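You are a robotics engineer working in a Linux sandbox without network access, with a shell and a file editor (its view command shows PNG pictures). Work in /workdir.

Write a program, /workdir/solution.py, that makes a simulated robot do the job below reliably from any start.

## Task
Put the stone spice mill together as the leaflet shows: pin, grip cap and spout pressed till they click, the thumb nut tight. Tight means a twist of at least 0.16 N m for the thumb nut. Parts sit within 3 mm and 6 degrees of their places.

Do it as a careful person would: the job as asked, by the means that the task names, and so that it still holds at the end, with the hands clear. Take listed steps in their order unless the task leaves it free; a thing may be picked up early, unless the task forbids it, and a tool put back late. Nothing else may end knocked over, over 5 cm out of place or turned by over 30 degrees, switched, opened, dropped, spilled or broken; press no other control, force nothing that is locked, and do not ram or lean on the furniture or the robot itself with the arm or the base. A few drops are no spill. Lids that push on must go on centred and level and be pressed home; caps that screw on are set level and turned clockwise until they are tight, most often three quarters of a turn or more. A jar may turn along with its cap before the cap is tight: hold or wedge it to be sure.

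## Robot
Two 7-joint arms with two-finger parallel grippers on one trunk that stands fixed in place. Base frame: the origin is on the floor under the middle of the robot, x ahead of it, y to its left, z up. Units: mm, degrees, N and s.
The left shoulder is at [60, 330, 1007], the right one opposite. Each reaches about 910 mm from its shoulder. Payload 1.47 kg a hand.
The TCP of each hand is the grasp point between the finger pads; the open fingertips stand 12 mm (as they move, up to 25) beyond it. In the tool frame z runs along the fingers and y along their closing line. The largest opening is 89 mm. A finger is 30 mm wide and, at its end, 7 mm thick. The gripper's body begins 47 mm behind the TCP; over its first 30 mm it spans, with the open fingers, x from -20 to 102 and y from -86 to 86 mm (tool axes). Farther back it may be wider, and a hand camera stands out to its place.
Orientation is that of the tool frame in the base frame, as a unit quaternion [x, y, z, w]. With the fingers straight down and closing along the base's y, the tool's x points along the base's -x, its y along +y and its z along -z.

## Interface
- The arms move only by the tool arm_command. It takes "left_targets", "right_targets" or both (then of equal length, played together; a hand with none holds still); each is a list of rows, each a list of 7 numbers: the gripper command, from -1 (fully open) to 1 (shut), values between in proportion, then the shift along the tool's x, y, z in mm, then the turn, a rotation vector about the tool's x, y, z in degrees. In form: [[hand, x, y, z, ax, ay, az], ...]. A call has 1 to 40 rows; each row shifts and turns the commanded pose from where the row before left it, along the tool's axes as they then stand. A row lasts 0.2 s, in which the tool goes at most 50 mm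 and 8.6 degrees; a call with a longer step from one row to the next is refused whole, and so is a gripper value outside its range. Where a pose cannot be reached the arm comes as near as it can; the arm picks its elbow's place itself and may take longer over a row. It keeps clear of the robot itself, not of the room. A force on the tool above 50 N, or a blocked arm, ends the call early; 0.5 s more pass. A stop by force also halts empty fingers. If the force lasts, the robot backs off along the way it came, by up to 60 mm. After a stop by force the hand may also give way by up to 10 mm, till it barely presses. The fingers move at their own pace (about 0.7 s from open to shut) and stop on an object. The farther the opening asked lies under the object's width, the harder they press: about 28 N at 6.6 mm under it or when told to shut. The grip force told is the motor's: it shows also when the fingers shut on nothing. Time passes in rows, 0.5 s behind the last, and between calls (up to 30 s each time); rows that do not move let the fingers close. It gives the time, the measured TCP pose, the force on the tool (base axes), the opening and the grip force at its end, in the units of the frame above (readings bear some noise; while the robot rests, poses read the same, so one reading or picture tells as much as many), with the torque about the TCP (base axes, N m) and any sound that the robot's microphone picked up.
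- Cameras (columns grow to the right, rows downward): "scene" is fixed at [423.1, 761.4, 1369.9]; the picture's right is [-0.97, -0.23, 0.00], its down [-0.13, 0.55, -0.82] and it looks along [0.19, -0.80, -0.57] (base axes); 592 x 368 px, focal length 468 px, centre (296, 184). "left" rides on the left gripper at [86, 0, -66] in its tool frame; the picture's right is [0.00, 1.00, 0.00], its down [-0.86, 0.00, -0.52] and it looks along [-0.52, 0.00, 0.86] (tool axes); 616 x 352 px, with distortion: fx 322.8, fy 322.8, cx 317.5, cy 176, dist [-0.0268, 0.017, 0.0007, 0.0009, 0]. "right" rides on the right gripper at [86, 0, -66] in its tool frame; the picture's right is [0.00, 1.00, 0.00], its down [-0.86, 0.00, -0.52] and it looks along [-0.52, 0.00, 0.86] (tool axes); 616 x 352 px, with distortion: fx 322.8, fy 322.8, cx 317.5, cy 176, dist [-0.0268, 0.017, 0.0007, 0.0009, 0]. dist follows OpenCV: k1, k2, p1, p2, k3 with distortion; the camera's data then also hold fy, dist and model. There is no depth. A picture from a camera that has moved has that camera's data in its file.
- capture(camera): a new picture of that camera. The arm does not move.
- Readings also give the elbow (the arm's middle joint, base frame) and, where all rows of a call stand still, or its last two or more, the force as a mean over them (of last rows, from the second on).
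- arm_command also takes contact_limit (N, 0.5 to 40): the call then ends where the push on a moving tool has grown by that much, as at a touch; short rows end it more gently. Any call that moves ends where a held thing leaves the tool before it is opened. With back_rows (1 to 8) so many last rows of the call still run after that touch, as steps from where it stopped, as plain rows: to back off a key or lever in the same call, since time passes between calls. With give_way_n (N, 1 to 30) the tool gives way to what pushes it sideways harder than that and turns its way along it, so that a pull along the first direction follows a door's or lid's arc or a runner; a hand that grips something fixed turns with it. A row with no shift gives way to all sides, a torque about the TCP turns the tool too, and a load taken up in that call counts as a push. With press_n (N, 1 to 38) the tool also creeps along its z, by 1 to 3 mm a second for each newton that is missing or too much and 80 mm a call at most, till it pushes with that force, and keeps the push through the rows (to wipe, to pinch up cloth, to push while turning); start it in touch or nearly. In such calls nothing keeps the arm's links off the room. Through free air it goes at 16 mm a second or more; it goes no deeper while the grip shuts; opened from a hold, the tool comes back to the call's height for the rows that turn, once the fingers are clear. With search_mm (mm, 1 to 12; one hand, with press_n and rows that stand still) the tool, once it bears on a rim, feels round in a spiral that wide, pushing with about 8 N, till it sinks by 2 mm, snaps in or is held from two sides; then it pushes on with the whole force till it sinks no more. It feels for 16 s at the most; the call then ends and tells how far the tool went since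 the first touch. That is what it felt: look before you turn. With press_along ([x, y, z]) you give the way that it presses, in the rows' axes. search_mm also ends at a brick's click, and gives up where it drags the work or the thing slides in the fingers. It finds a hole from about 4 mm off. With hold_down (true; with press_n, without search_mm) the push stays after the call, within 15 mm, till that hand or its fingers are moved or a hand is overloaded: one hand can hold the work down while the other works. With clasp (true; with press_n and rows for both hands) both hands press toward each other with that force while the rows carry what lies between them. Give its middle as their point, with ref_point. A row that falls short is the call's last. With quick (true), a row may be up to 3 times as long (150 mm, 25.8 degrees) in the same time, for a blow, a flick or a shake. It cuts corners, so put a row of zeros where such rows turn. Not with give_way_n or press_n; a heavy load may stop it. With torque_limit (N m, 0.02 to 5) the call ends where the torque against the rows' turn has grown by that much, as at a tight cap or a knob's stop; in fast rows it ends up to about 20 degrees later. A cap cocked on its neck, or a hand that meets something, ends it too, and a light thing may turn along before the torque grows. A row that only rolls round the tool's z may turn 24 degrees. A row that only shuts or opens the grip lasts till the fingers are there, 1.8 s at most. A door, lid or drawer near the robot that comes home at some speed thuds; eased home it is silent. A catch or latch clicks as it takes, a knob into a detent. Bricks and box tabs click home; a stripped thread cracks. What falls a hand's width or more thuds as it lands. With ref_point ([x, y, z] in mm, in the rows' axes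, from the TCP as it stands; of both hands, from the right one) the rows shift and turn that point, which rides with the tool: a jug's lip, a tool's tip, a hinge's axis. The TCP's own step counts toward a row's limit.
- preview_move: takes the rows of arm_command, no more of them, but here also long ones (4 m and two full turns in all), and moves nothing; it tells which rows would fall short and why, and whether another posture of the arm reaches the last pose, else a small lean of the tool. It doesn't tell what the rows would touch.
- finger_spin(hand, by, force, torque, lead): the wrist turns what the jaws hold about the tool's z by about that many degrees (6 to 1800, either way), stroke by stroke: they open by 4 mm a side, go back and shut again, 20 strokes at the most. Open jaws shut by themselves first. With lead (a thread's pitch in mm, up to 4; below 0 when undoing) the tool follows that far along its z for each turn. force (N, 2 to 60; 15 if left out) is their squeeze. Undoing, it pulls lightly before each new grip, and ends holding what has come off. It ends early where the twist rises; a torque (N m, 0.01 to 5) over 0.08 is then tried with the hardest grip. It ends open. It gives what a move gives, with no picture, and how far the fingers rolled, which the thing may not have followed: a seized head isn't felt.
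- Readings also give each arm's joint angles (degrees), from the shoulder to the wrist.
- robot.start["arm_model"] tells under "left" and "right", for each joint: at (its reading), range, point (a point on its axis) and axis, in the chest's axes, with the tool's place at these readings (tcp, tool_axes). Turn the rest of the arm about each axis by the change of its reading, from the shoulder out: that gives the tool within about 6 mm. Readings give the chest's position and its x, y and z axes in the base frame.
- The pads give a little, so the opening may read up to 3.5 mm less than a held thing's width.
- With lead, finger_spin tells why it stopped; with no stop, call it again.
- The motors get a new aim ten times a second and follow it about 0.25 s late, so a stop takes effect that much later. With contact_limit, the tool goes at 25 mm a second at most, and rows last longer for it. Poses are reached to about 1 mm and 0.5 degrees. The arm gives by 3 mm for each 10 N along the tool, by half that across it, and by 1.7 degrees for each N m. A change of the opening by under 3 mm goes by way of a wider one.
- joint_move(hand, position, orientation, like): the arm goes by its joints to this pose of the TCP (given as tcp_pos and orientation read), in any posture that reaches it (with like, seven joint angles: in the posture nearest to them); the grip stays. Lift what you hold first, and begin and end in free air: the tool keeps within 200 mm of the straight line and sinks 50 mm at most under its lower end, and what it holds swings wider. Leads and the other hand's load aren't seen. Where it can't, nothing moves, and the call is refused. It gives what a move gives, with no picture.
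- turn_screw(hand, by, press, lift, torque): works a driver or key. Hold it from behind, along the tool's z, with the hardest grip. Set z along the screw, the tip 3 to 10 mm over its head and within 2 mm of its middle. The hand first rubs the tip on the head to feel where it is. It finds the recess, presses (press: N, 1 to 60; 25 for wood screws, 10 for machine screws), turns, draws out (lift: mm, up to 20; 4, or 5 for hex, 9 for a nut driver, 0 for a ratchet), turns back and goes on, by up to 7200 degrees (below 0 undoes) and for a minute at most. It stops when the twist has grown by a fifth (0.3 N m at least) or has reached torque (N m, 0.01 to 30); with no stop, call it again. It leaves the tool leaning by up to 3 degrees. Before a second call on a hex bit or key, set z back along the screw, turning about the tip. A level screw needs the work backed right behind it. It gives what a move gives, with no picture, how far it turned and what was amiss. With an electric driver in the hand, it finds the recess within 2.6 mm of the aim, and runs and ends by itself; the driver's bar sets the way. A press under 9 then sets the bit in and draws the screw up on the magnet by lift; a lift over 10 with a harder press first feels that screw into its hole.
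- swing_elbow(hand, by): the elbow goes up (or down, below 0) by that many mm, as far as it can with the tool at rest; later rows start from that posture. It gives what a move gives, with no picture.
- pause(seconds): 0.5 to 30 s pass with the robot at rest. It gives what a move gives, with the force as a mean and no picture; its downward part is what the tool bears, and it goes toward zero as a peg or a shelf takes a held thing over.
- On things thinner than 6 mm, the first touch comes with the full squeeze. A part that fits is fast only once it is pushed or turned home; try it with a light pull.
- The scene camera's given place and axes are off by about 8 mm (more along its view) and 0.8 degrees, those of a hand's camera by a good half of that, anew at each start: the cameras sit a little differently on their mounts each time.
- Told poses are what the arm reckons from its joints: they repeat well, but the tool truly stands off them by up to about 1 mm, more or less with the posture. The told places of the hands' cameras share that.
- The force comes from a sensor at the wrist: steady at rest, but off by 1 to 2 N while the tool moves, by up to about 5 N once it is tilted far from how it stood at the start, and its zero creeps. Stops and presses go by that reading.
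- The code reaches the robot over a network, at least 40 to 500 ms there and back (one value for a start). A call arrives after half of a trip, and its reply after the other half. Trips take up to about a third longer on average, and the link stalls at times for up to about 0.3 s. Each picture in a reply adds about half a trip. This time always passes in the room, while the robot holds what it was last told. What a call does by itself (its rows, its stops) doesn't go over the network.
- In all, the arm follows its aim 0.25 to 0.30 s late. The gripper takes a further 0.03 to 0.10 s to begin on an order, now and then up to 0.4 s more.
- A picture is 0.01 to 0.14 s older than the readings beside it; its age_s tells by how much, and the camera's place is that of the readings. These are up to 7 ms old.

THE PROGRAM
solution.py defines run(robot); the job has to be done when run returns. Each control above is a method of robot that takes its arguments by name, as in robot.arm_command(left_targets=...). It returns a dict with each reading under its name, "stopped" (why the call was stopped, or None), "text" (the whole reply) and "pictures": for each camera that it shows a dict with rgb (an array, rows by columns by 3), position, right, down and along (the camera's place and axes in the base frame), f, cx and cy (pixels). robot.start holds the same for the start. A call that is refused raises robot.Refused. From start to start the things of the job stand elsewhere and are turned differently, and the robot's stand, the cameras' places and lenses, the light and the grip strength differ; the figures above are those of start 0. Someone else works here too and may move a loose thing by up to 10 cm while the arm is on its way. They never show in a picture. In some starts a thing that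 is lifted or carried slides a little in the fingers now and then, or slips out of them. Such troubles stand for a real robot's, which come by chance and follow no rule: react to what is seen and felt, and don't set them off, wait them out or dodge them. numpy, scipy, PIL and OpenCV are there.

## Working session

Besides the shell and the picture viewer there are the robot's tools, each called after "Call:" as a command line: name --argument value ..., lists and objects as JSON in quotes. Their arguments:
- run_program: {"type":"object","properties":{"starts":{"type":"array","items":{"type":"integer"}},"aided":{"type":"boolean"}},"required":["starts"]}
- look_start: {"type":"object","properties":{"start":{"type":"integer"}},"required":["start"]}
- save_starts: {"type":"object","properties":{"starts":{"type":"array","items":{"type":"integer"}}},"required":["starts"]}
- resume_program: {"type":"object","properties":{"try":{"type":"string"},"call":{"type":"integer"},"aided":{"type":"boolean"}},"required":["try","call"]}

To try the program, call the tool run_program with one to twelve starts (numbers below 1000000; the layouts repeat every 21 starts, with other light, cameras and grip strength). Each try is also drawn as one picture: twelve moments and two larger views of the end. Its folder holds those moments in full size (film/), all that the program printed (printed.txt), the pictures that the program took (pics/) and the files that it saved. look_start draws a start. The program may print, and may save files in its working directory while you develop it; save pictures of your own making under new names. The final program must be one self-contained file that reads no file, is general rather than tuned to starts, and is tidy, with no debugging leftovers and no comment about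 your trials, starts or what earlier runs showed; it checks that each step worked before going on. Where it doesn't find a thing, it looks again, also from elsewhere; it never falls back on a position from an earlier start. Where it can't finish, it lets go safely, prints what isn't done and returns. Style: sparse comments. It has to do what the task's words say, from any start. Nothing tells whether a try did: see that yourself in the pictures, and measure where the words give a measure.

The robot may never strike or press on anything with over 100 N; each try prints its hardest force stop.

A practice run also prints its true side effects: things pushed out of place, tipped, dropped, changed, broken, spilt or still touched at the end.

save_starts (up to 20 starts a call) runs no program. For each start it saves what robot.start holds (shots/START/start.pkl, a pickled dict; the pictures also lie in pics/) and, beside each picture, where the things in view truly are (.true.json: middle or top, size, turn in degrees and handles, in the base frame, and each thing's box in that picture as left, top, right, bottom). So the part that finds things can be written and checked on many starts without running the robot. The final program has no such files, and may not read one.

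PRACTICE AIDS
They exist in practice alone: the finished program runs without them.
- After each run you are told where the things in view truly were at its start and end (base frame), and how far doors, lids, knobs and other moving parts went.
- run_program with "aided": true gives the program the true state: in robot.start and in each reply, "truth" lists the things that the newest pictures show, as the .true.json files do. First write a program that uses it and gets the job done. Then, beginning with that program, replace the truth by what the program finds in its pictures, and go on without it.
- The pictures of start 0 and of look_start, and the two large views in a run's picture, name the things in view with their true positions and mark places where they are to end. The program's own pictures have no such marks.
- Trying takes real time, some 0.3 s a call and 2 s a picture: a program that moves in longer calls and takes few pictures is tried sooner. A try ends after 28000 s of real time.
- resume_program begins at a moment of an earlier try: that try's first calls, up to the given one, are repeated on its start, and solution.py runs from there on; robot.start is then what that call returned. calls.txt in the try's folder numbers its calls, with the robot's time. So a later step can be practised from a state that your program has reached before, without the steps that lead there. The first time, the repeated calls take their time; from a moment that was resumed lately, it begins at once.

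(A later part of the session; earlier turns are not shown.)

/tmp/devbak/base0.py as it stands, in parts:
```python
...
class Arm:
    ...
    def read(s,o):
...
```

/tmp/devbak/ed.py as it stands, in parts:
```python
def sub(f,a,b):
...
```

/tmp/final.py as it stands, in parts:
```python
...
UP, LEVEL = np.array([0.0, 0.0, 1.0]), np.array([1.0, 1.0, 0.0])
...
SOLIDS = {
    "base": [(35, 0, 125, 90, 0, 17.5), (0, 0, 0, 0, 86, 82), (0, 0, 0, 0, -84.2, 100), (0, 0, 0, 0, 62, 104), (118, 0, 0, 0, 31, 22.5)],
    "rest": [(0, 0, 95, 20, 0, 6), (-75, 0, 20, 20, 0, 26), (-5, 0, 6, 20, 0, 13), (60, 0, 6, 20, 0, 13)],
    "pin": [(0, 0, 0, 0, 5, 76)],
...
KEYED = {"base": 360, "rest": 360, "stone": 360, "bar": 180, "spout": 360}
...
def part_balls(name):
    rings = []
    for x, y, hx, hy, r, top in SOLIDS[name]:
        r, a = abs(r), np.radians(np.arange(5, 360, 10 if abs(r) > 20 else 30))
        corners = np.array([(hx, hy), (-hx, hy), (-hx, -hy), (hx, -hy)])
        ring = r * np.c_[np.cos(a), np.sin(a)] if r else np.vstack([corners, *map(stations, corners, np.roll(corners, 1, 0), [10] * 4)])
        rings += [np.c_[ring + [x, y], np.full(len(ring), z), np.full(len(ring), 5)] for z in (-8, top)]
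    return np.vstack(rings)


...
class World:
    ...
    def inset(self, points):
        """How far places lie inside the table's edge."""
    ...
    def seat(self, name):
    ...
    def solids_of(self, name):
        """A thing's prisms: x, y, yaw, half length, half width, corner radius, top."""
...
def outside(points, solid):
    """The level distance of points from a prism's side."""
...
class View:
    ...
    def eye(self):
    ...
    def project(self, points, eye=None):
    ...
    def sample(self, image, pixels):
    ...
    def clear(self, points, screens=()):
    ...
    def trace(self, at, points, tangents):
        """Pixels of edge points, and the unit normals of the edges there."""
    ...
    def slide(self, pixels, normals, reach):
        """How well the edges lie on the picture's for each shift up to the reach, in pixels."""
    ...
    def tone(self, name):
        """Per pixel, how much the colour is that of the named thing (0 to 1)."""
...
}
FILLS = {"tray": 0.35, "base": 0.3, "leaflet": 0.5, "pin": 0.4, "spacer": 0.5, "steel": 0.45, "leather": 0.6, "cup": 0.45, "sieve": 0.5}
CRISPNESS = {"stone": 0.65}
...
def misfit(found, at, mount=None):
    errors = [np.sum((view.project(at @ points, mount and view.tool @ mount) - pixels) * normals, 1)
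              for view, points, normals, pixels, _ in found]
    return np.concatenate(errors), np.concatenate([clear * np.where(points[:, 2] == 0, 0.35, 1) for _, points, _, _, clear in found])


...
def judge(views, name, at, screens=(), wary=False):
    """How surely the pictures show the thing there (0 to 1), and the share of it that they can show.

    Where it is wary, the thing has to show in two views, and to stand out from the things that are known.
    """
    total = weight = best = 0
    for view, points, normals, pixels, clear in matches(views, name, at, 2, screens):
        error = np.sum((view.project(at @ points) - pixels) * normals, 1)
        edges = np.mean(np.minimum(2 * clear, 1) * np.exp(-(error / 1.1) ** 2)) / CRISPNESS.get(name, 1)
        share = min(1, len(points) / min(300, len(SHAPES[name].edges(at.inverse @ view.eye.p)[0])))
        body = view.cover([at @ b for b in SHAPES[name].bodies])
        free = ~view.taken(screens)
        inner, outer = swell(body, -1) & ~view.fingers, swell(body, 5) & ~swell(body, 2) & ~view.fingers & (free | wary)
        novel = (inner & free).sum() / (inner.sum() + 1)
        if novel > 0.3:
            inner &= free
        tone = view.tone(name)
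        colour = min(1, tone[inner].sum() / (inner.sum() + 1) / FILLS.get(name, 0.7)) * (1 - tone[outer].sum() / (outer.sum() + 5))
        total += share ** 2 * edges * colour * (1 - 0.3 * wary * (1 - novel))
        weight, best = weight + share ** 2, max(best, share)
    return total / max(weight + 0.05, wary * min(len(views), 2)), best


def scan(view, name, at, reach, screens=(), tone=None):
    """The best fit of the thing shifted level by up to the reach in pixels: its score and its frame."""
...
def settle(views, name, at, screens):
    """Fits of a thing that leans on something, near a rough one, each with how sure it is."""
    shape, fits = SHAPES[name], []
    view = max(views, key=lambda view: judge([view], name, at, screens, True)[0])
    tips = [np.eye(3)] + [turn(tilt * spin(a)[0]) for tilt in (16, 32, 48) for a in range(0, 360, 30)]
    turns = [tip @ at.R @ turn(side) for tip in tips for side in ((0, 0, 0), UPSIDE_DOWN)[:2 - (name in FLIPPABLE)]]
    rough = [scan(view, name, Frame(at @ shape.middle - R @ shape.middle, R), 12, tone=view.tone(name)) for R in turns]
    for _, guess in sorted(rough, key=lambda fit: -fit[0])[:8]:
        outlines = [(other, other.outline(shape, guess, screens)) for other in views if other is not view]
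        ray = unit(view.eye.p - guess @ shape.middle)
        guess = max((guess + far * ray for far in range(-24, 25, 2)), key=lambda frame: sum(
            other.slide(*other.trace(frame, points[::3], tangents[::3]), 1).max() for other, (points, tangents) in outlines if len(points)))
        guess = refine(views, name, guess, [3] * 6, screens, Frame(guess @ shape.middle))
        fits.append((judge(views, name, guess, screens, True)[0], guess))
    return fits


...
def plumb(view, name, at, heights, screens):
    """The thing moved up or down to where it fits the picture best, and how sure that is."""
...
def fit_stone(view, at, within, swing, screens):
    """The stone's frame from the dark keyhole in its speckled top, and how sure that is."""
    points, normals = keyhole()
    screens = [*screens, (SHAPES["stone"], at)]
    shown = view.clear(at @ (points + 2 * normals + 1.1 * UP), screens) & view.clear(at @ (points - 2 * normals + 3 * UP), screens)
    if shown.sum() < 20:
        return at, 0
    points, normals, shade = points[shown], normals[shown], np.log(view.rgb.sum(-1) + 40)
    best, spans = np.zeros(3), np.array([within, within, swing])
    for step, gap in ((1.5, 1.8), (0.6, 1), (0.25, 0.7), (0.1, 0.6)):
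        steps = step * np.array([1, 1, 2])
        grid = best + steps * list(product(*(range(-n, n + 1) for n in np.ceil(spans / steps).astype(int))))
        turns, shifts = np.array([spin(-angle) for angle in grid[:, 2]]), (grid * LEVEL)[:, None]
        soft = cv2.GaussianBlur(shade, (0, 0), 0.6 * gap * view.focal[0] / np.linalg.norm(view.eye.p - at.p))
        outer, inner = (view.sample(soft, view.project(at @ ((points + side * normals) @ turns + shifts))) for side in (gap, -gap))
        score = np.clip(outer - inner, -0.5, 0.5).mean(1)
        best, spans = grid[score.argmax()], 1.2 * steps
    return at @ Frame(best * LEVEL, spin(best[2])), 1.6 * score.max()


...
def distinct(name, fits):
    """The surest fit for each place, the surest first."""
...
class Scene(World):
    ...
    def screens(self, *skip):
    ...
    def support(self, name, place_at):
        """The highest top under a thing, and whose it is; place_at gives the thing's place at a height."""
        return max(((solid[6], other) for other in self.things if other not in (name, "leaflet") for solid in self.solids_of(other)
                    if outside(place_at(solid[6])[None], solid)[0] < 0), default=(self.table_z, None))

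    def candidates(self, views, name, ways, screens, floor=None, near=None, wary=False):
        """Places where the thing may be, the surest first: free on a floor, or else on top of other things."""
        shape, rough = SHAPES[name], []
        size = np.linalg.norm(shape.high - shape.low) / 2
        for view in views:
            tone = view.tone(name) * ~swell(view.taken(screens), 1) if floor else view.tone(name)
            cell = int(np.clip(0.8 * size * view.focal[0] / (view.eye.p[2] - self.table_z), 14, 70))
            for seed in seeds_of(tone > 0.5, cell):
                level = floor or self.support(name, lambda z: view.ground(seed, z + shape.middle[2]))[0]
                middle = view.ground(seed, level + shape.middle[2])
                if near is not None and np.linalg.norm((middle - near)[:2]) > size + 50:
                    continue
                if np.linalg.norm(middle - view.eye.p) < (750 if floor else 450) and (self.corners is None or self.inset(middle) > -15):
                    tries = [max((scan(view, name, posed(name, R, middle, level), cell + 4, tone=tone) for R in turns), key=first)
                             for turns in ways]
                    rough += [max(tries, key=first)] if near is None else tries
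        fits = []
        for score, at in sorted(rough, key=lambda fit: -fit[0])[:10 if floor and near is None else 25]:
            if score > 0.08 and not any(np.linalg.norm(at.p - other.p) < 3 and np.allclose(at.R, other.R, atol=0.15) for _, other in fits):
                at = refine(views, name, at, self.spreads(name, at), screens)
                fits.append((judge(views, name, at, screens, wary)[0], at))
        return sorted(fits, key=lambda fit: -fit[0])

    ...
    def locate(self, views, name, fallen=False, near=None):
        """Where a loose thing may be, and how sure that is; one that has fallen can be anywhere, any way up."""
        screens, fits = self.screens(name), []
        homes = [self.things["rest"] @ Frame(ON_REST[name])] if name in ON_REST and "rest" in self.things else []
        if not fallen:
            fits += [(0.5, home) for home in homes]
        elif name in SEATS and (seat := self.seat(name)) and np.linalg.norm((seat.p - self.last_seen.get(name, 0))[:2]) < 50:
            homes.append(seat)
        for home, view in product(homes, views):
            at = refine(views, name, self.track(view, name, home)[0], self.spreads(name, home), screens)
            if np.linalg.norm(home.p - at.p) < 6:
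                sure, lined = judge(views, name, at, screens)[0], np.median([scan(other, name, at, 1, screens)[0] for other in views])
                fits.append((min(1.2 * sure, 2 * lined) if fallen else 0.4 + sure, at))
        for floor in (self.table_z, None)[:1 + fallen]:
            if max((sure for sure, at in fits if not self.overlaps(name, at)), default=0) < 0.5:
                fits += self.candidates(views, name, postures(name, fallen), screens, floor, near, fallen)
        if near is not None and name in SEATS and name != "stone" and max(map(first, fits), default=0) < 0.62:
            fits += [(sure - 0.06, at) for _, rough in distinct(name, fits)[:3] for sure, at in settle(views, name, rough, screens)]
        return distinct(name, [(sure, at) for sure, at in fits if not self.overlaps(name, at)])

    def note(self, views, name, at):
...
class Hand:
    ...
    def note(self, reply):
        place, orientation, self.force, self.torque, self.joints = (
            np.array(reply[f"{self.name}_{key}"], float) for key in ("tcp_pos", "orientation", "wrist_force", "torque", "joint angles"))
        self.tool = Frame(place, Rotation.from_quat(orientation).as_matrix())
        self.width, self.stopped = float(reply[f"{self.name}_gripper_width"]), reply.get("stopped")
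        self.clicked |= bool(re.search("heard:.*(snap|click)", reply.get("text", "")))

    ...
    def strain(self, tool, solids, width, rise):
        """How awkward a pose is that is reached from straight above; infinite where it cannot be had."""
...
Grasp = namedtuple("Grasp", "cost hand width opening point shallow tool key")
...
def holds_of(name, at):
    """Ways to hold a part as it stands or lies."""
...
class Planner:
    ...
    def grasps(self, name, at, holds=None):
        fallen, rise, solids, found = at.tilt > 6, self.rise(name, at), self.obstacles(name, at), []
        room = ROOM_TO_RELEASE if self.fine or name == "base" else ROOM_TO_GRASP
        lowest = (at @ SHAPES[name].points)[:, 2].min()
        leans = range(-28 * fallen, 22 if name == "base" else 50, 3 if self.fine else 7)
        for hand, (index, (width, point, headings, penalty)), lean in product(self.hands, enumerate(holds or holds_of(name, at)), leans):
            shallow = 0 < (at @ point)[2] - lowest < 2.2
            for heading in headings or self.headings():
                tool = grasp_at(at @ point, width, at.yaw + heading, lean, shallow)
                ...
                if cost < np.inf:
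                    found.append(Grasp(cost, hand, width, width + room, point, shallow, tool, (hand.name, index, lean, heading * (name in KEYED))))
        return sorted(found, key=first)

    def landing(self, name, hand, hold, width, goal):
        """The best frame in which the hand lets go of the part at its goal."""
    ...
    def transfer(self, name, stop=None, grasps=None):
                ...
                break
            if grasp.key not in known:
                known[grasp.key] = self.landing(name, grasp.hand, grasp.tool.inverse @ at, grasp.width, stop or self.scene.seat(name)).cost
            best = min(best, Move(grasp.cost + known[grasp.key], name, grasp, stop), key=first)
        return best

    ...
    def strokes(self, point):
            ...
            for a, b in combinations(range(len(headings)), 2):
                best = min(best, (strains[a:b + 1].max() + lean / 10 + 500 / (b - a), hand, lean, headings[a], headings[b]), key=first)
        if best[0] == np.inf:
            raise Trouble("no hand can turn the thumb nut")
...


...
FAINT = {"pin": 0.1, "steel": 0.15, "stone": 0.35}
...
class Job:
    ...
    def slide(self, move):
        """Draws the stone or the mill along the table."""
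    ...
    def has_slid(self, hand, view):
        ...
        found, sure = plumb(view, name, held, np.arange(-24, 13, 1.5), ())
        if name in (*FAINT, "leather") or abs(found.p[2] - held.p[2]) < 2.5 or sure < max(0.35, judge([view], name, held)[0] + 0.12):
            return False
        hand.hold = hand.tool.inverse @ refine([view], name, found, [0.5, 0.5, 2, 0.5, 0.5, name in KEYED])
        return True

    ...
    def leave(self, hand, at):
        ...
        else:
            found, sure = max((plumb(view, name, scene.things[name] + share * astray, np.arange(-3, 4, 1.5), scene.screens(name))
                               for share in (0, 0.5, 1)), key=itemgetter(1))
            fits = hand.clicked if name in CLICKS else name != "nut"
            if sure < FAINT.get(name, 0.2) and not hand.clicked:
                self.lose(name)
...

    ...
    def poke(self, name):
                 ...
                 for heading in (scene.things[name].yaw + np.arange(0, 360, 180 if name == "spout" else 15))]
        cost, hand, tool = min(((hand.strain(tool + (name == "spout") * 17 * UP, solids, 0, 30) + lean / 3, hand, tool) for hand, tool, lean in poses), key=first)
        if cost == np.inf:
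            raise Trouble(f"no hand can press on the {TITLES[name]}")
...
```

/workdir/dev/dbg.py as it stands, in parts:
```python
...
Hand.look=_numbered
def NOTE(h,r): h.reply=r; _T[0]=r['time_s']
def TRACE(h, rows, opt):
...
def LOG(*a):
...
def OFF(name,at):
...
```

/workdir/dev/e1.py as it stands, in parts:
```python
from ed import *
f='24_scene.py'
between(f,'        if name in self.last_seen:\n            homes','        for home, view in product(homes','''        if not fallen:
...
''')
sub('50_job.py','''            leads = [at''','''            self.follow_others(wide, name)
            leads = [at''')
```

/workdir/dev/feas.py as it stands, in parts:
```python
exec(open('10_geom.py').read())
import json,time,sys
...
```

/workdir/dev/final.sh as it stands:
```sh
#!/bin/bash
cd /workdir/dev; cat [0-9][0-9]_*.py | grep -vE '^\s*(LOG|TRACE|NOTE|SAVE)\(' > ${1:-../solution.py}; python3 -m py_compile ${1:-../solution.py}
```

```bash
cd /workdir/dev; python3 - <<'E'
exec(open('ed.py').read())
sub('10_geom.py','''    "base": [(35, 0, 125, 90, 0, 17.5), (0, 0, 0, 0, 86, 82), (0, 0, 0, 0, -84.2, 100), (0, 0, 0, 0, 62, 104), (118, 0, 0, 0, 31, 22.5)],''',
'''    "base": [(35, 0, 125, 90, 0, 17.5), (0, 0, 0, 0, 86, 82), (0, 0, 0, 0, -84.2, 100), (0, 0, 0, 0, 62, 104),
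             (118, 0, 0, 0, 31, 22.5)],''')
sub('10_geom.py','''        ring = r * np.c_[np.cos(a), np.sin(a)] if r else np.vstack([corners, *map(stations, corners, np.roll(corners, 1, 0), [10] * 4)])
''','''        sides = map(stations, corners, np.roll(corners, 1, 0), [10] * 4)
        ring = r * np.c_[np.cos(a), np.sin(a)] if r else np.vstack([corners, *sides])
''')
sub('22_shapes.py','''FILLS = {"tray": 0.35, "base": 0.3, "leaflet": 0.5, "pin": 0.4, "spacer": 0.5, "steel": 0.45, "leather": 0.6, "cup": 0.45, "sieve": 0.5}''',
'''# The share of a thing that shows its colour, and of its edges that show sharply, where that is less than usual.
FILLS = {
    "tray": 0.35, "base": 0.3, "leaflet": 0.5, "pin": 0.4, "spacer": 0.5, "steel": 0.45, "leather": 0.6, "cup": 0.45,
    "sieve": 0.5,
}''')
sub('24_scene.py','''    return np.concatenate(errors), np.concatenate([clear * np.where(points[:, 2] == 0, 0.35, 1) for _, points, _, _, clear in found])
''','''    weights = [clear * np.where(points[:, 2] == 0, 0.35, 1) for _, points, _, _, clear in found]
    return np.concatenate(errors), np.concatenate(weights)
''')
sub('24_scene.py','''        colour = min(1, tone[inner].sum() / (inner.sum() + 1) / FILLS.get(name, 0.7)) * (1 - tone[outer].sum() / (outer.sum() + 5))
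''','''        fill, spill = tone[inner].sum() / (inner.sum() + 1), tone[outer].sum() / (outer.sum() + 5)
        colour = min(1, fill / FILLS.get(name, 0.7)) * (1 - spill)
''')
sub('24_scene.py','''            other.slide(*other.trace(frame, points[::3], tangents[::3]), 1).max() for other, (points, tangents) in outlines if len(points)))
''','''            other.slide(*other.trace(frame, points[::3], tangents[::3]), 1).max()
            for other, (points, tangents) in outlines if len(points)))
''')
sub('24_scene.py','''    shown = view.clear(at @ (points + 2 * normals + 1.1 * UP), screens) & view.clear(at @ (points - 2 * normals + 3 * UP), screens)
''','''    shown = view.clear(at @ (points + 2 * normals + 1.1 * UP), screens)
    shown &= view.clear(at @ (points - 2 * normals + 3 * UP), screens)
''')
sub('24_scene.py','''        outer, inner = (view.sample(soft, view.project(at @ ((points + side * normals) @ turns + shifts))) for side in (gap, -gap))
''','''        outer, inner = (view.sample(soft, view.project(at @ ((points + side * normals) @ turns + shifts)))
                        for side in (gap, -gap))
''')
sub('24_scene.py','''        return max(((solid[6], other) for other in self.things if other not in (name, "leaflet") for solid in self.solids_of(other)
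                    if outside(place_at(solid[6])[None], solid)[0] < 0), default=(self.table_z, None))
''','''        tops = [(solid[6], other) for other in self.things if other not in (name, "leaflet")
                for solid in self.solids_of(other) if outside(place_at(solid[6])[None], solid)[0] < 0]
        return max(tops, default=(self.table_z, None))
''')
sub('24_scene.py','''                if np.linalg.norm(middle - view.eye.p) < (750 if floor else 450) and (self.corners is None or self.inset(middle) > -15):
''','''                on_table = self.corners is None or self.inset(middle) > -15
                if on_table and np.linalg.norm(middle - view.eye.p) < (750 if floor else 450):
''')
sub('24_scene.py','''            if score > 0.08 and not any(np.linalg.norm(at.p - other.p) < 3 and np.allclose(at.R, other.R, atol=0.15) for _, other in fits):
''','''            tried = any(np.linalg.norm(at.p - other.p) < 3 and np.allclose(at.R, other.R, atol=0.15) for _, other in fits)
            if score > 0.08 and not tried:
''')
sub('24_scene.py','''                sure, lined = judge(views, name, at, screens)[0], np.median([scan(other, name, at, 1, screens)[0] for other in views])
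''','''                sure = judge(views, name, at, screens)[0]
                lined = np.median([scan(other, name, at, 1, screens)[0] for other in views])
''')
sub('24_scene.py','''            fits += [(sure - 0.06, at) for _, rough in distinct(name, fits)[:3] for sure, at in settle(views, name, rough, screens)]
''','''            fits += [(sure - 0.06, at) for _, rough in distinct(name, fits)[:3]
                     for sure, at in settle(views, name, rough, screens)]
''')
sub('30_hand.py','''        place, orientation, self.force, self.torque, self.joints = (
            np.array(reply[f"{self.name}_{key}"], float) for key in ("tcp_pos", "orientation", "wrist_force", "torque", "joint angles"))
''','''        place, orientation, self.force, self.joints = (
            np.array(reply[f"{self.name}_{key}"], float) for key in ("tcp_pos", "orientation", "wrist_force", "joint angles"))
''')
sub('dbg.py',"def NOTE(h,r): h.reply=r;","def NOTE(h,r): h.reply=r; h.torque=np.array(r[h.name+'_torque']);")
sub('40_plan.py','''        for hand, (index, (width, point, headings, penalty)), lean in product(self.hands, enumerate(holds or holds_of(name, at)), leans):
''','''        holds = enumerate(holds or holds_of(name, at))
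        for hand, (index, (width, point, headings, penalty)), lean in product(self.hands, holds, leans):
''')
sub('40_plan.py','''                    found.append(Grasp(cost, hand, width, width + room, point, shallow, tool, (hand.name, index, lean, heading * (name in KEYED))))
''','''                    key = hand.name, index, lean, heading * (name in KEYED)
                    found.append(Grasp(cost, hand, width, width + room, point, shallow, tool, key))
''')
sub('40_plan.py','''                known[grasp.key] = self.landing(name, grasp.hand, grasp.tool.inverse @ at, grasp.width, stop or self.scene.seat(name)).cost
''','''                goal = stop or self.scene.seat(name)
                known[grasp.key] = self.landing(name, grasp.hand, grasp.tool.inverse @ at, grasp.width, goal).cost
''')
sub('40_plan.py','''                best = min(best, (strains[a:b + 1].max() + lean / 10 + 500 / (b - a), hand, lean, headings[a], headings[b]), key=first)
''','''                cost = strains[a:b + 1].max() + lean / 10 + 500 / (b - a)
                best = min(best, (cost, hand, lean, headings[a], headings[b]), key=first)
''')
sub('50_job.py','''        if name in (*FAINT, "leather") or abs(found.p[2] - held.p[2]) < 2.5 or sure < max(0.35, judge([view], name, held)[0] + 0.12):
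            return False
''','''        if name in (*FAINT, "leather") or abs(found.p[2] - held.p[2]) < 2.5:
            return False
        if sure < max(0.35, judge([view], name, held)[0] + 0.12):
            return False
''')
sub('50_job.py','''        cost, hand, tool = min(((hand.strain(tool + (name == "spout") * 17 * UP, solids, 0, 30) + lean / 3, hand, tool) for hand, tool, lean in poses), key=first)
''','''        over_rim = (name == "spout") * 17 * UP
        cost, hand, tool = min(((hand.strain(tool + over_rim, solids, 0, 30) + lean / 3, hand, tool)
                                for hand, tool, lean in poses), key=first)
''')
sub('50_job.py','''            found, sure = max((plumb(view, name, scene.things[name] + share * astray, np.arange(-3, 4, 1.5), scene.screens(name))
                               for share in (0, 0.5, 1)), key=itemgetter(1))
            LOG(" placed", name, (found.p - scene.things[name].p).round(1), round(sure, 2), OFF(name, scene.things[name]))
''','''            sure = max(plumb(view, name, scene.things[name] + share * astray, np.arange(-3, 4, 1.5), scene.screens(name))[1]
                       for share in (0, 0.5, 1))
            LOG(" placed", name, round(sure, 2), OFF(name, scene.things[name]))
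''')
E
sed -n 252,270p 50_job.py; ./final.sh /tmp/final.py; python3 unused.py /tmp/final.py; awk 'length>130' /tmp/final.py | wc -l;  awk 'length>120' /tmp/final.py | wc -l; grep -n "#" /tmp/final.py
```

```text
            return False
        if sure < max(0.35, judge([view], name, held)[0] + 0.12):
            return False
        hand.hold = hand.tool.inverse @ refine([view], name, found, [0.5, 0.5, 2, 0.5, 0.5, name in KEYED])
        return True

    def hover(self, hand, stop=None):
        """Brings the held part over its seat or the stop, as the picture there shows both; gives the frame to let go in."""
        scene, name, measured = self.scene, hand.part, False
        for _ in range(5):
            goal = stop or scene.seat(name)
            place = self.planner.landing(name, hand, hand.hold, hand.span + 1.5, goal).place
            if place is None:
                raise Trouble(f"the {TITLES[name]} cannot be set down as it is held")
            hand.travel(Frame(goal.p + self.planner.rise(name, goal) * UP, place.R) @ hand.hold.inverse)
            view = hand.look()
            if self.has_slid(hand, view):
                continue
            if stop:
unused def run
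unused local sample {'self'}
unused local spreads {'self'}
unused local overlook {'self'}
unused local has_slid {'self'}
0
40
19:# Solids are upright prisms: x, y, half length, half width, corner radius (below 0: a thin ring), top.
20:# Each thing's origin is the middle of its foot; the mill's is on its pivot, x toward the spout.
40:# The leaflet's steps: what a part goes on, its place there, and how far it goes down to that place.
55:# Ways to hold a part: its width, the place of the fingertips on it, the headings allowed, and a penalty.
627:# Colours as they differ from the table's: ranges of hue and of chroma.
634:# The share of a thing that shows its colour, and of its edges that show sharply, where that is less than usual.
642:# How a dropped part can lie: the turn that tips it, and the angle after which it looks the same.
663:# Straight stretches of a finger's outline, from its pad's face and its tip.
1303:# Where to take hold of the heavy things to slide them: the stone by its peg, the mill by its tray's rim.
1986:            # A nut that turns on and on may be turning the pin with it; a push seats both.
```

```bash
cd /workdir/dev; ./final.sh; grep -c "LOG\|TRACE\|truth\|open(" ../solution.py; md5sum ../solution.py; mkdir -p old/v28; cp [0-9][0-9]_*.py ../solution.py old/v28/
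```

```text
0
b0bf82809af38a076f35fa0c7588206b  ../solution.py
```

Call:
run_program --starts '[105,106,107,108,109,110,111,112,113,114,115,116]'

```text
start 105: the program ran to its end; ended at 622 s after 222 calls; force stops 0; side effects: none; picture: runs/030_start105/film.png
truly, at the start (base frame, mm): spice mill base middle [702.0, 44.0, 782.0], turned -90.0 degrees; top millstone middle [710.0, 286.0, 778.0], turned -61.0 degrees; brass spacer middle [597.0, 203.0, 738.0], turned -29.0 degrees; drive bar middle [597.0, 285.0, 740.0], turned -95.0 degrees; steel washer middle [720.0, -215.0, 745.0], turned -90.0 degrees; leather washer middle [655.0, -215.0, 745.0], turned -90.0 degrees; mill grip middle [557.0, 272.0, 757.0], turned -90.0 degrees; flour cup middle [866.0, -224.0, 748.0], turned 73.0 degrees; flour sieve middle [691.0, -140.0, 740.0], turned -67.0 degrees; pivot pin middle [790.0, -215.0, 773.0], turned 180.0 degrees; thumb nut middle [559.0, -160.0, 739.0], turned -78.0 degrees; grip cap middle [579.0, -41.0, 739.0], turned -124.0 degrees; flour spout middle [574.0, -238.0, 739.0], turned 33.0 degrees; kulfi stick middle [556.0, 464.0, 798.0], turned -90.0 degrees; kulfi stick middle [556.0, 500.0, 798.0], turned -90.0 degrees; kulfi stick middle [556.0, 536.0, 798.0], turned -90.0 degrees
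truly, at the end (base frame, mm): spice mill base middle [702.0, 44.0, 782.0], turned -91.0 degrees; top millstone middle [702.0, 79.0, 882.0], turned -92.0 degrees; drive bar middle [702.0, 79.0, 860.0], turned -93.0 degrees; leather washer middle [658.0, 79.0, 862.0], turned -134.0 degrees; mill grip middle [658.0, 80.0, 892.0], turned -112.0 degrees; flour cup middle [701.0, -39.0, 766.0], turned 148.0 degrees; flour sieve middle [701.0, -39.0, 787.0], turned -4.0 degrees; thumb nut middle [702.0, 79.0, 884.0], turned -164.0 degrees; grip cap middle [658.0, 80.0, 931.0], turned -144.0 degrees; flour spout middle [701.0, -12.0, 821.0], turned -90.0 degrees; kulfi stick middle [556.0, 464.0, 798.0], turned -90.0 degrees; kulfi stick middle [556.0, 500.0, 798.0], turned -90.0 degrees; kulfi stick middle [556.0, 536.0, 798.0], turned -90.0 degrees; kulfi stick middle [556.0, 572.0, 798.0], turned -90.0 degrees; kulfi stick middle [556.0, 608.0, 798.0], turned -90.0 degrees; stick holder middle [554.0, 575.0, 744.0], turned -90.0 degrees
The mill is assembled.

start 106: the program ran to its end; ended at 722 s after 250 calls; force stops 0; side effects: none; picture: runs/030_start106/film.png
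truly, at the start (base frame, mm): spice mill base middle [690.0, -43.0, 782.0], turned -90.0 degrees; top millstone middle [760.0, 185.0, 778.0], turned -70.0 degrees; brass spacer middle [613.0, 194.0, 738.0], turned 64.0 degrees; drive bar middle [568.0, -25.0, 740.0], turned 112.0 degrees; steel washer middle [697.0, -338.0, 745.0], turned -94.0 degrees; leather washer middle [632.0, -334.0, 745.0], turned -94.0 degrees; mill grip middle [808.0, -80.0, 757.0], turned 95.0 degrees; flour cup middle [591.0, -220.0, 748.0], turned -126.0 degrees; flour sieve middle [686.0, -237.0, 740.0], turned 29.0 degrees; pivot pin middle [767.0, -342.0, 773.0], turned 176.0 degrees; thumb nut middle [563.0, -98.0, 739.0], turned 150.0 degrees; grip cap middle [602.0, 113.0, 739.0], turned -176.0 degrees; flour spout middle [540.0, -303.0, 739.0], turned 42.0 degrees; kulfi stick middle [556.0, 364.0, 798.0], turned -90.0 degrees; kulfi stick middle [556.0, 400.0, 798.0], turned -90.0 degrees; kulfi stick middle [556.0, 436.0, 798.0], turned -90.0 degrees
truly, at the end (base frame, mm): spice mill base middle [690.0, -42.0, 782.0], turned -90.0 degrees; top millstone middle [690.0, -8.0, 882.0], turned -91.0 degrees; drive bar middle [690.0, -8.0, 860.0], turned 89.0 degrees; steel washer middle [690.0, -7.0, 872.0], turned -140.0 degrees; leather washer middle [646.0, -7.0, 862.0], turned -3.0 degrees; mill grip middle [646.0, -6.0, 892.0], turned 51.0 degrees; flour cup middle [689.0, -127.0, 766.0], turned -63.0 degrees; flour sieve middle [688.0, -127.0, 787.0], turned 167.0 degrees; thumb nut middle [690.0, -7.0, 884.0], turned 115.0 degrees; grip cap middle [646.0, -7.0, 931.0], turned -133.0 degrees; flour spout middle [690.0, -98.0, 821.0], turned -90.0 degrees; green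 mould lid middle [665.0, 375.0, 739.0], turned 180.0 degrees
flour sieve: the flour sieve slipped out of the fingers
The mill is assembled.

start 107: the program ran to its end; ended at 674 s after 220 calls; force stops 0; side effects: none; picture: runs/030_start107/film.png
truly, at the start (base frame, mm): spice mill base middle [696.0, 65.0, 782.0], turned -92.0 degrees; top millstone middle [761.0, 287.0, 778.0], turned -73.0 degrees; brass spacer middle [600.0, 222.0, 738.0], turned 70.0 degrees; drive bar middle [603.0, 296.0, 740.0], turned 2.0 degrees; steel washer middle [721.0, -222.0, 745.0], turned -90.0 degrees; leather washer middle [656.0, -222.0, 745.0], turned -90.0 degrees; mill grip middle [625.0, 358.0, 757.0], turned 128.0 degrees; flour cup middle [569.0, -117.0, 748.0], turned 43.0 degrees; flour sieve middle [683.0, -116.0, 740.0], turned -96.0 degrees; pivot pin middle [791.0, -223.0, 773.0], turned 180.0 degrees; thumb nut middle [768.0, -114.0, 739.0], turned 97.0 degrees; grip cap middle [546.0, 157.0, 739.0], turned -33.0 degrees; flour spout middle [546.0, -10.0, 739.0], turned -20.0 degrees; kulfi stick middle [556.0, 464.0, 798.0], turned -90.0 degrees; kulfi stick middle [556.0, 500.0, 798.0], turned -90.0 degrees
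truly, at the end (base frame, mm): spice mill base middle [696.0, 65.0, 782.0], turned -92.0 degrees; top millstone middle [697.0, 101.0, 882.0], turned -92.0 degrees; drive bar middle [697.0, 100.0, 860.0], turned 88.0 degrees; steel washer middle [697.0, 101.0, 872.0], turned 62.0 degrees; leather washer middle [654.0, 102.0, 862.0], turned -132.0 degrees; mill grip middle [653.0, 102.0, 892.0], turned 106.0 degrees; flour cup middle [694.0, -19.0, 766.0], turned 86.0 degrees; flour sieve middle [693.0, -19.0, 787.0], turned -37.0 degrees; thumb nut middle [697.0, 100.0, 884.0], turned 21.0 degrees; grip cap middle [653.0, 103.0, 931.0], turned -39.0 degrees; flour spout middle [695.0, 10.0, 821.0], turned -91.0 degrees; kulfi stick middle [556.0, 464.0, 798.0], turned -90.0 degrees; kulfi stick middle [556.0, 500.0, 798.0], turned -90.0 degrees; kulfi stick middle [556.0, 536.0, 798.0], turned -90.0 degrees; kulfi stick middle [556.0, 572.0, 798.0], turned -90.0 degrees; kulfi stick middle [556.0, 608.0, 798.0], turned -90.0 degrees
The mill is assembled.

start 108: the program ran to its end; ended at 678 s after 226 calls; force stops 0; side effects: none; picture: runs/030_start108/film.png
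truly, at the start (base frame, mm): spice mill base middle [715.0, 66.0, 782.0], turned -129.0 degrees; top millstone middle [891.0, 225.0, 778.0], turned -128.0 degrees; brass spacer middle [679.0, 264.0, 738.0], turned -68.0 degrees; drive bar middle [779.0, 267.0, 740.0], turned -143.0 degrees; steel washer middle [518.0, -138.0, 745.0], turned -134.0 degrees; leather washer middle [471.0, -93.0, 745.0], turned -134.0 degrees; mill grip middle [563.0, 118.0, 757.0], turned 168.0 degrees; flour cup middle [562.0, -57.0, 748.0], turned -103.0 degrees; flour sieve middle [496.0, 80.0, 740.0], turned 120.0 degrees; pivot pin middle [568.0, -187.0, 773.0], turned 136.0 degrees; thumb nut middle [583.0, 177.0, 739.0], turned -146.0 degrees; grip cap middle [801.0, 360.0, 739.0], turned 145.0 degrees; flour spout middle [681.0, -236.0, 739.0], turned -148.0 degrees; parts rest middle [514.0, -135.0, 743.0], turned 136.0 degrees
truly, at the end (base frame, mm): spice mill base middle [715.0, 66.0, 782.0], turned -129.0 degrees; top millstone middle [736.0, 93.0, 882.0], turned -128.0 degrees; drive bar middle [736.0, 94.0, 860.0], turned -128.0 degrees; steel washer middle [737.0, 93.0, 872.0], turned -94.0 degrees; mill grip middle [701.0, 121.0, 892.0], turned -177.0 degrees; flour cup middle [662.0, 0.0, 766.0], turned -21.0 degrees; flour sieve middle [662.0, 0.0, 787.0], turned -179.0 degrees; thumb nut middle [737.0, 93.0, 884.0], turned 155.0 degrees; grip cap middle [701.0, 121.0, 931.0], turned 127.0 degrees; flour spout middle [680.0, 23.0, 821.0], turned -128.0 degrees; parts rest middle [514.0, -135.0, 743.0], turned 136.0 degrees
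The mill is assembled.

start 109: the program ran to its end; ended at 980 s after 366 calls; force stops 0; side effects: none; picture: runs/030_start109/film.png
truly, at the start (base frame, mm): spice mill base middle [734.0, -6.0, 782.0], turned -91.0 degrees; top millstone middle [737.0, 297.0, 778.0], turned 139.0 degrees; brass spacer middle [662.0, 151.0, 738.0], turned 62.0 degrees; drive bar middle [594.0, 346.0, 740.0], turned 180.0 degrees; steel washer middle [669.0, -277.0, 745.0], turned -96.0 degrees; leather washer middle [604.0, -270.0, 745.0], turned -96.0 degrees; mill grip middle [606.0, 131.0, 757.0], turned 53.0 degrees; flour cup middle [547.0, 60.0, 748.0], turned 19.0 degrees; flour sieve middle [566.0, -94.0, 740.0], turned -77.0 degrees; pivot pin middle [739.0, -285.0, 773.0], turned 174.0 degrees; thumb nut middle [523.0, -210.0, 739.0], turned -9.0 degrees; grip cap middle [622.0, 219.0, 739.0], turned 117.0 degrees; flour spout middle [593.0, -182.0, 739.0], turned -11.0 degrees; parts rest middle [664.0, -277.0, 743.0], turned 174.0 degrees; kulfi stick middle [556.0, 414.0, 798.0], turned -90.0 degrees
truly, at the end (base frame, mm): spice mill base middle [734.0, -5.0, 782.0], turned -91.0 degrees; top millstone middle [734.0, 30.0, 882.0], turned -91.0 degrees; drive bar middle [734.0, 30.0, 860.0], turned 90.0 degrees; steel washer middle [734.0, 30.0, 872.0], turned 68.0 degrees; leather washer middle [691.0, 30.0, 862.0], turned -134.0 degrees; mill grip middle [690.0, 30.0, 892.0], turned 43.0 degrees; flour cup middle [734.0, -88.0, 766.0], turned 49.0 degrees; flour sieve middle [734.0, -88.0, 787.0], turned -33.0 degrees; thumb nut middle [735.0, 30.0, 884.0], turned -149.0 degrees; grip cap middle [690.0, 30.0, 931.0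], turned 107.0 degrees; flour spout middle [734.0, -61.0, 821.0], turned -91.0 degrees; kulfi stick middle [556.0, 414.0, 798.0], turned -90.0 degrees; kulfi stick middle [556.0, 450.0, 798.0], turned -90.0 degrees; kulfi stick middle [556.0, 486.0, 798.0], turned -90.0 degrees; stick holder middle [554.0, 525.0, 744.0], turned -90.0 degrees; green mould lid middle [665.0, 425.0, 739.0], turned 180.0 degrees
brass spacer: the brass spacer slipped out of the fingers
top stone: the top stone is not where it should be
flour spout: the flour spout slipped out of the fingers
flour spout: the flour spout slipped out of the fingers
flour spout: the flour spout slipped out of the fingers
The mill is assembled.

start 110: the program ran to its end; ended at 649 s after 218 calls; force stops 0; side effects: none; picture: runs/030_start110/film.png
truly, at the start (base frame, mm): spice mill base middle [714.0, 62.0, 782.0], turned -89.0 degrees; top millstone middle [757.0, 280.0, 778.0], turned -77.0 degrees; brass spacer middle [551.0, 249.0, 738.0], turned -170.0 degrees; drive bar middle [553.0, 137.0, 740.0], turned -45.0 degrees; steel washer middle [743.0, -217.0, 745.0], turned -89.0 degrees; leather washer middle [678.0, -219.0, 745.0], turned -89.0 degrees; mill grip middle [606.0, 291.0, 757.0], turned 33.0 degrees; flour cup middle [786.0, -128.0, 748.0], turned -123.0 degrees; flour sieve middle [680.0, -121.0, 740.0], turned 53.0 degrees; pivot pin middle [813.0, -215.0, 773.0], turned -179.0 degrees; thumb nut middle [544.0, 1.0, 739.0], turned -26.0 degrees; grip cap middle [537.0, 304.0, 739.0], turned -24.0 degrees; flour spout middle [547.0, -75.0, 739.0], turned -12.0 degrees; kulfi stick middle [556.0, 464.0, 798.0], turned -90.0 degrees; kulfi stick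 middle [556.0, 500.0, 798.0], turned -90.0 degrees; kulfi stick middle [556.0, 536.0, 798.0], turned -90.0 degrees
truly, at the end (base frame, mm): spice mill base middle [714.0, 63.0, 782.0], turned -89.0 degrees; top millstone middle [713.0, 98.0, 882.0], turned -89.0 degrees; drive bar middle [713.0, 98.0, 860.0], turned -89.0 degrees; steel washer middle [713.0, 98.0, 872.0], turned 64.0 degrees; leather washer middle [669.0, 97.0, 862.0], turned -128.0 degrees; mill grip middle [668.0, 97.0, 892.0], turned 13.0 degrees; flour sieve middle [717.0, -21.0, 787.0], turned 115.0 degrees; thumb nut middle [713.0, 98.0, 884.0], turned -61.0 degrees; grip cap middle [669.0, 97.0, 931.0], turned -43.0 degrees; flour spout middle [715.0, 7.0, 821.0], turned -88.0 degrees; kulfi stick middle [556.0, 464.0, 798.0], turned -90.0 degrees; green mould lid middle [665.0, 475.0, 739.0], turned 180.0 degrees
The mill is assembled.

start 111: the program ran to its end; ended at 732 s after 224 calls; force stops 0; side effects: none; picture: runs/030_start111/film.png
truly, at the start (base frame, mm): spice mill base middle [705.0, 15.0, 782.0], turned -91.0 degrees; top millstone middle [678.0, 308.0, 778.0], turned 99.0 degrees; brass spacer middle [774.0, 176.0, 738.0], turned -178.0 degrees; drive bar middle [674.0, 188.0, 740.0], turned -107.0 degrees; steel washer middle [704.0, -276.0, 745.0], turned -86.0 degrees; leather washer middle [639.0, -281.0, 745.0], turned -86.0 degrees; mill grip middle [525.0, 35.0, 757.0], turned -108.0 degrees; flour cup middle [748.0, -188.0, 748.0], turned 110.0 degrees; flour sieve middle [633.0, -171.0, 740.0], turned 167.0 degrees; pivot pin middle [774.0, -271.0, 773.0], turned -176.0 degrees; thumb nut middle [559.0, -35.0, 739.0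], turned -153.0 degrees; grip cap middle [576.0, 141.0, 739.0], turned -157.0 degrees; flour spout middle [551.0, -204.0, 739.0], turned -89.0 degrees; parts rest middle [699.0, -276.0, 743.0], turned -176.0 degrees; kulfi stick middle [556.0, 414.0, 798.0], turned -90.0 degrees; kulfi stick middle [556.0, 450.0, 798.0], turned -90.0 degrees
truly, at the end (base frame, mm): spice mill base middle [705.0, 15.0, 782.0], turned -91.0 degrees; top millstone middle [705.0, 51.0, 882.0], turned -90.0 degrees; drive bar middle [705.0, 51.0, 860.0], turned -91.0 degrees; leather washer middle [661.0, 50.0, 862.0], turned 3.0 degrees; mill grip middle [661.0, 52.0, 892.0], turned -121.0 degrees; flour cup middle [704.0, -68.0, 766.0], turned 168.0 degrees; flour sieve middle [705.0, -68.0, 787.0], turned -138.0 degrees; thumb nut middle [705.0, 50.0, 884.0], turned 141.0 degrees; grip cap middle [661.0, 51.0, 931.0], turned -168.0 degrees; flour spout middle [704.0, -40.0, 821.0], turned -90.0 degrees; kulfi stick middle [556.0, 414.0, 798.0], turned -90.0 degrees; kulfi stick middle [556.0, 450.0, 798.0], turned -90.0 degrees; green mould lid middle [665.0, 425.0, 739.0], turned 180.0 degrees
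The mill is assembled.

start 112: the program ran to its end; ended at 618 s after 223 calls; force stops 0; side effects: none; picture: runs/030_start112/film.png
truly, at the start (base frame, mm): spice mill base middle [697.0, 66.0, 782.0], turned -132.0 degrees; top millstone middle [910.0, 209.0, 778.0], turned -118.0 degrees; brass spacer middle [636.0, 214.0, 738.0], turned 87.0 degrees; drive bar middle [583.0, 146.0, 740.0], turned -129.0 degrees; steel washer middle [534.0, -130.0, 745.0], turned -135.0 degrees; leather washer middle [488.0, -85.0, 745.0], turned -135.0 degrees; mill grip middle [693.0, 247.0, 757.0], turned 105.0 degrees; flour cup middle [685.0, -315.0, 748.0], turned -6.0 degrees; flour sieve middle [411.0, -17.0, 740.0], turned 78.0 degrees; pivot pin middle [584.0, -180.0, 773.0], turned 135.0 degrees; thumb nut middle [496.0, 32.0, 739.0], turned 74.0 degrees; grip cap middle [825.0, 368.0, 739.0], turned -5.0 degrees; flour spout middle [569.0, -52.0, 739.0], turned -54.0 degrees; parts rest middle [531.0, -127.0, 743.0], turned 135.0 degrees
truly, at the end (base frame, mm): spice mill base middle [697.0, 67.0, 782.0], turned -132.0 degrees; top millstone middle [720.0, 93.0, 882.0], turned -132.0 degrees; drive bar middle [720.0, 93.0, 860.0], turned -132.0 degrees; steel washer middle [720.0, 93.0, 872.0], turned -93.0 degrees; leather washer middle [687.0, 123.0, 862.0], turned -45.0 degrees; mill grip middle [688.0, 123.0, 892.0], turned 93.0 degrees; flour sieve middle [641.0, 5.0, 787.0], turned 61.0 degrees; thumb nut middle [720.0, 93.0, 884.0], turned 33.0 degrees; grip cap middle [687.0, 123.0, 931.0], turned -22.0 degrees; flour spout middle [660.0, 26.0, 821.0], turned -132.0 degrees; parts rest middle [531.0, -127.0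, 743.0], turned 135.0 degrees
The mill is assembled.

start 113: the program ran to its end; ended at 842 s after 249 calls; force stops 0; side effects: none; picture: runs/030_start113/film.png
truly, at the start (base frame, mm): spice mill base middle [675.0, 4.0, 782.0], turned 10.0 degrees; top millstone middle [760.0, 235.0, 778.0], turned -70.0 degrees; brass spacer middle [618.0, 285.0, 738.0], turned -66.0 degrees; drive bar middle [595.0, 149.0, 740.0], turned 157.0 degrees; steel washer middle [720.0, -265.0, 745.0], turned -90.0 degrees; leather washer middle [655.0, -265.0, 745.0], turned -90.0 degrees; mill grip middle [631.0, 235.0, 757.0], turned 117.0 degrees; flour cup middle [671.0, -162.0, 748.0], turned -45.0 degrees; flour sieve middle [895.0, -270.0, 740.0], turned -56.0 degrees; pivot pin middle [790.0, -265.0, 773.0], turned 180.0 degrees; thumb nut middle [731.0, -316.0, 739.0], turned 166.0 degrees; grip cap middle [526.0, 232.0, 739.0], turned -87.0 degrees; flour spout middle [538.0, -185.0, 739.0], turned -41.0 degrees; kulfi stick middle [556.0, 414.0, 798.0], turned -90.0 degrees; kulfi stick middle [556.0, 450.0, 798.0], turned -90.0 degrees; kulfi stick middle [556.0, 486.0, 798.0], turned -90.0 degrees
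truly, at the end (base frame, mm): spice mill base middle [675.0, 4.0, 782.0], turned 10.0 degrees; top millstone middle [641.0, -3.0, 882.0], turned 9.0 degrees; drive bar middle [641.0, -3.0, 860.0], turned -171.0 degrees; steel washer middle [641.0, -2.0, 872.0], turned -41.0 degrees; leather washer middle [648.0, -48.0, 862.0], turned -81.0 degrees; mill grip middle [648.0, -47.0, 892.0], turned 100.0 degrees; flour cup middle [759.0, 18.0, 766.0], turned -41.0 degrees; flour sieve middle [759.0, 18.0, 787.0], turned -52.0 degrees; thumb nut middle [640.0, -2.0, 884.0], turned -177.0 degrees; grip cap middle [648.0, -47.0, 931.0], turned -102.0 degrees; flour spout middle [730.0, 13.0, 821.0], turned 10.0 degrees; kulfi stick middle [556.0, 414.0, 798.0], turned -90.0 degrees; kulfi stick middle [556.0, 450.0, 798.0], turned -90.0 degrees; kulfi stick middle [556.0, 486.0, 798.0], turned -90.0 degrees; kulfi stick middle [556.0, 522.0, 798.0], turned -90.0 degrees; kulfi stick middle [556.0, 558.0, 798.0], turned -90.0 degrees
flour cup: the flour cup is not where it should be
The mill is assembled.

start 114: the program ran to its end; ended at 754 s after 277 calls; force stops 0; side effects: none; picture: runs/030_start114/film.png
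truly, at the start (base frame, mm): spice mill base middle [685.0, 59.0, 782.0], turned -90.0 degrees; top millstone middle [721.0, 295.0, 778.0], turned -67.0 degrees; brass spacer middle [567.0, 210.0, 738.0], turned 11.0 degrees; drive bar middle [607.0, 311.0, 740.0], turned -72.0 degrees; steel washer middle [720.0, -229.0, 745.0], turned -93.0 degrees; leather washer middle [655.0, -226.0, 745.0], turned -93.0 degrees; mill grip middle [534.0, 163.0, 757.0], turned 97.0 degrees; flour cup middle [869.0, -211.0, 748.0], turned -72.0 degrees; flour sieve middle [728.0, -129.0, 740.0], turned -70.0 degrees; pivot pin middle [790.0, -233.0, 773.0], turned 177.0 degrees; thumb nut middle [543.0, -29.0, 739.0], turned -108.0 degrees; grip cap middle [554.0, 293.0, 739.0], turned 10.0 degrees; flour spout middle [552.0, -160.0, 739.0], turned 100.0 degrees; kulfi stick middle [556.0, 464.0, 798.0], turned -90.0 degrees; kulfi stick middle [556.0, 500.0, 798.0], turned -90.0 degrees; kulfi stick middle [556.0, 536.0, 798.0], turned -90.0 degrees
truly, at the end (base frame, mm): spice mill base middle [685.0, 59.0, 782.0], turned -90.0 degrees; top millstone middle [684.0, 95.0, 882.0], turned -89.0 degrees; drive bar middle [684.0, 94.0, 860.0], turned -90.0 degrees; steel washer middle [685.0, 95.0, 872.0], turned 66.0 degrees; leather washer middle [640.0, 94.0, 862.0], turned -129.0 degrees; mill grip middle [640.0, 94.0, 892.0], turned 88.0 degrees; flour cup middle [685.0, -26.0, 766.0], turned -7.0 degrees; flour sieve middle [685.0, -26.0, 787.0], turned -14.0 degrees; thumb nut middle [685.0, 94.0, 884.0], turned 152.0 degrees; grip cap middle [640.0, 94.0, 931.0], turned 98.0 degrees; flour spout middle [685.0, 4.0, 821.0], turned -89.0 degrees; kulfi stick middle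 [556.0, 464.0, 798.0], turned -90.0 degrees; kulfi stick middle [556.0, 500.0, 798.0], turned -90.0 degrees; kulfi stick middle [556.0, 536.0, 798.0], turned -90.0 degrees; kulfi stick middle [556.0, 572.0, 798.0], turned -90.0 degrees; kulfi stick middle [556.0, 608.0, 798.0], turned -90.0 degrees
thumb nut: it found no way there; nothing moved
grip cap: the grip cap slipped out of the fingers
The mill is assembled.

start 115: the program ran to its end; ended at 731 s after 239 calls; force stops 0; side effects: none; picture: runs/030_start115/film.png
truly, at the start (base frame, mm): spice mill base middle [690.0, 7.0, 782.0], turned -90.0 degrees; top millstone middle [738.0, 234.0, 778.0], turned -63.0 degrees; brass spacer middle [817.0, 36.0, 738.0], turned 120.0 degrees; drive bar middle [558.0, 292.0, 740.0], turned -114.0 degrees; steel washer middle [628.0, -250.0, 745.0], turned -98.0 degrees; leather washer middle [563.0, -241.0, 745.0], turned -98.0 degrees; mill grip middle [599.0, 194.0, 757.0], turned -164.0 degrees; flour cup middle [798.0, -236.0, 748.0], turned 80.0 degrees; flour sieve middle [531.0, -75.0, 740.0], turned 6.0 degrees; pivot pin middle [697.0, -260.0, 773.0], turned 172.0 degrees; thumb nut middle [808.0, -171.0, 739.0], turned 6.0 degrees; grip cap middle [552.0, 167.0, 739.0], turned -90.0 degrees; flour spout middle [712.0, -164.0, 739.0], turned -53.0 degrees; parts rest middle [623.0, -250.0, 743.0], turned 172.0 degrees; kulfi stick middle [556.0, 414.0, 798.0], turned -90.0 degrees
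truly, at the end (base frame, mm): spice mill base middle [640.0, 14.0, 782.0], turned -76.0 degrees; top millstone middle [631.0, 48.0, 882.0], turned -75.0 degrees; drive bar middle [631.0, 48.0, 860.0], turned -75.0 degrees; steel washer middle [632.0, 48.0, 872.0], turned -125.0 degrees; leather washer middle [588.0, 37.0, 862.0], turned -120.0 degrees; mill grip middle [588.0, 37.0, 892.0], turned -175.0 degrees; flour sieve middle [660.0, -68.0, 787.0], turned 61.0 degrees; thumb nut middle [632.0, 48.0, 884.0], turned -65.0 degrees; grip cap middle [588.0, 37.0, 931.0], turned -105.0 degrees; flour spout middle [654.0, -40.0, 821.0], turned -76.0 degrees; kulfi stick middle [556.0, 414.0, 798.0], turned -90.0 degrees; kulfi stick middle [556.0, 450.0, 798.0], turned -90.0 degrees; stick holder middle [554.0, 525.0, 744.0], turned -90.0 degrees; green mould lid middle [665.0, 425.0, 739.0], turned 180.0 degrees; orange mould lid middle [665.0, 505.0, 739.0], turned 180.0 degrees; parts rest middle [623.0, -250.0, 743.0], turned 172.0 degrees
The mill is assembled.

start 116: the program ran to its end; ended at 718 s after 219 calls; force stops 0; side effects: none; picture: runs/030_start116/film.png
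truly, at the start (base frame, mm): spice mill base middle [702.0, -108.0, 782.0], turned -92.0 degrees; top millstone middle [721.0, 136.0, 778.0], turned -61.0 degrees; brass spacer middle [594.0, 197.0, 738.0], turned 120.0 degrees; drive bar middle [572.0, 107.0, 740.0], turned 131.0 degrees; steel washer middle [737.0, -351.0, 745.0], turned -101.0 degrees; leather washer middle [673.0, -339.0, 745.0], turned -101.0 degrees; mill grip middle [580.0, 41.0, 757.0], turned -85.0 degrees; flour cup middle [543.0, -98.0, 748.0], turned -116.0 degrees; flour sieve middle [561.0, -386.0, 740.0], turned -101.0 degrees; pivot pin middle [806.0, -364.0, 773.0], turned 169.0 degrees; thumb nut middle [704.0, -277.0, 739.0], turned -175.0 degrees; grip cap middle [525.0, 196.0, 739.0], turned 17.0 degrees; flour spout middle [568.0, -295.0, 739.0], turned 9.0 degrees; kulfi stick middle [556.0, 314.0, 798.0], turned -90.0 degrees; kulfi stick middle [556.0, 350.0, 798.0], turned -90.0 degrees; kulfi stick middle [556.0, 386.0, 798.0], turned -90.0 degrees
truly, at the end (base frame, mm): spice mill base middle [702.0, -108.0, 782.0], turned -92.0 degrees; top millstone middle [703.0, -73.0, 882.0], turned -93.0 degrees; drive bar middle [703.0, -72.0, 860.0], turned 87.0 degrees; leather washer middle [659.0, -70.0, 862.0], turned -136.0 degrees; mill grip middle [659.0, -70.0, 892.0], turned -91.0 degrees; flour cup middle [699.0, -192.0, 766.0], turned -65.0 degrees; flour sieve middle [698.0, -192.0, 787.0], turned -31.0 degrees; thumb nut middle [703.0, -73.0, 884.0], turned 136.0 degrees; grip cap middle [659.0, -71.0, 931.0], turned -1.0 degrees; flour spout middle [701.0, -163.0, 821.0], turned -91.0 degrees; kulfi stick middle [556.0, 386.0, 798.0], turned -90.0 degrees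; kulfi stick middle [556.0, 422.0, 798.0], turned -90.0 degrees; kulfi stick middle [556.0, 350.0, 798.0], turned -90.0 degrees; kulfi stick middle [556.0, 458.0, 798.0], turned -90.0 degrees; kulfi stick middle [556.0, 314.0, 798.0], turned -90.0 degrees; stick holder middle [554.0, 425.0, 744.0], turned -90.0 degrees
The mill is assembled.
```

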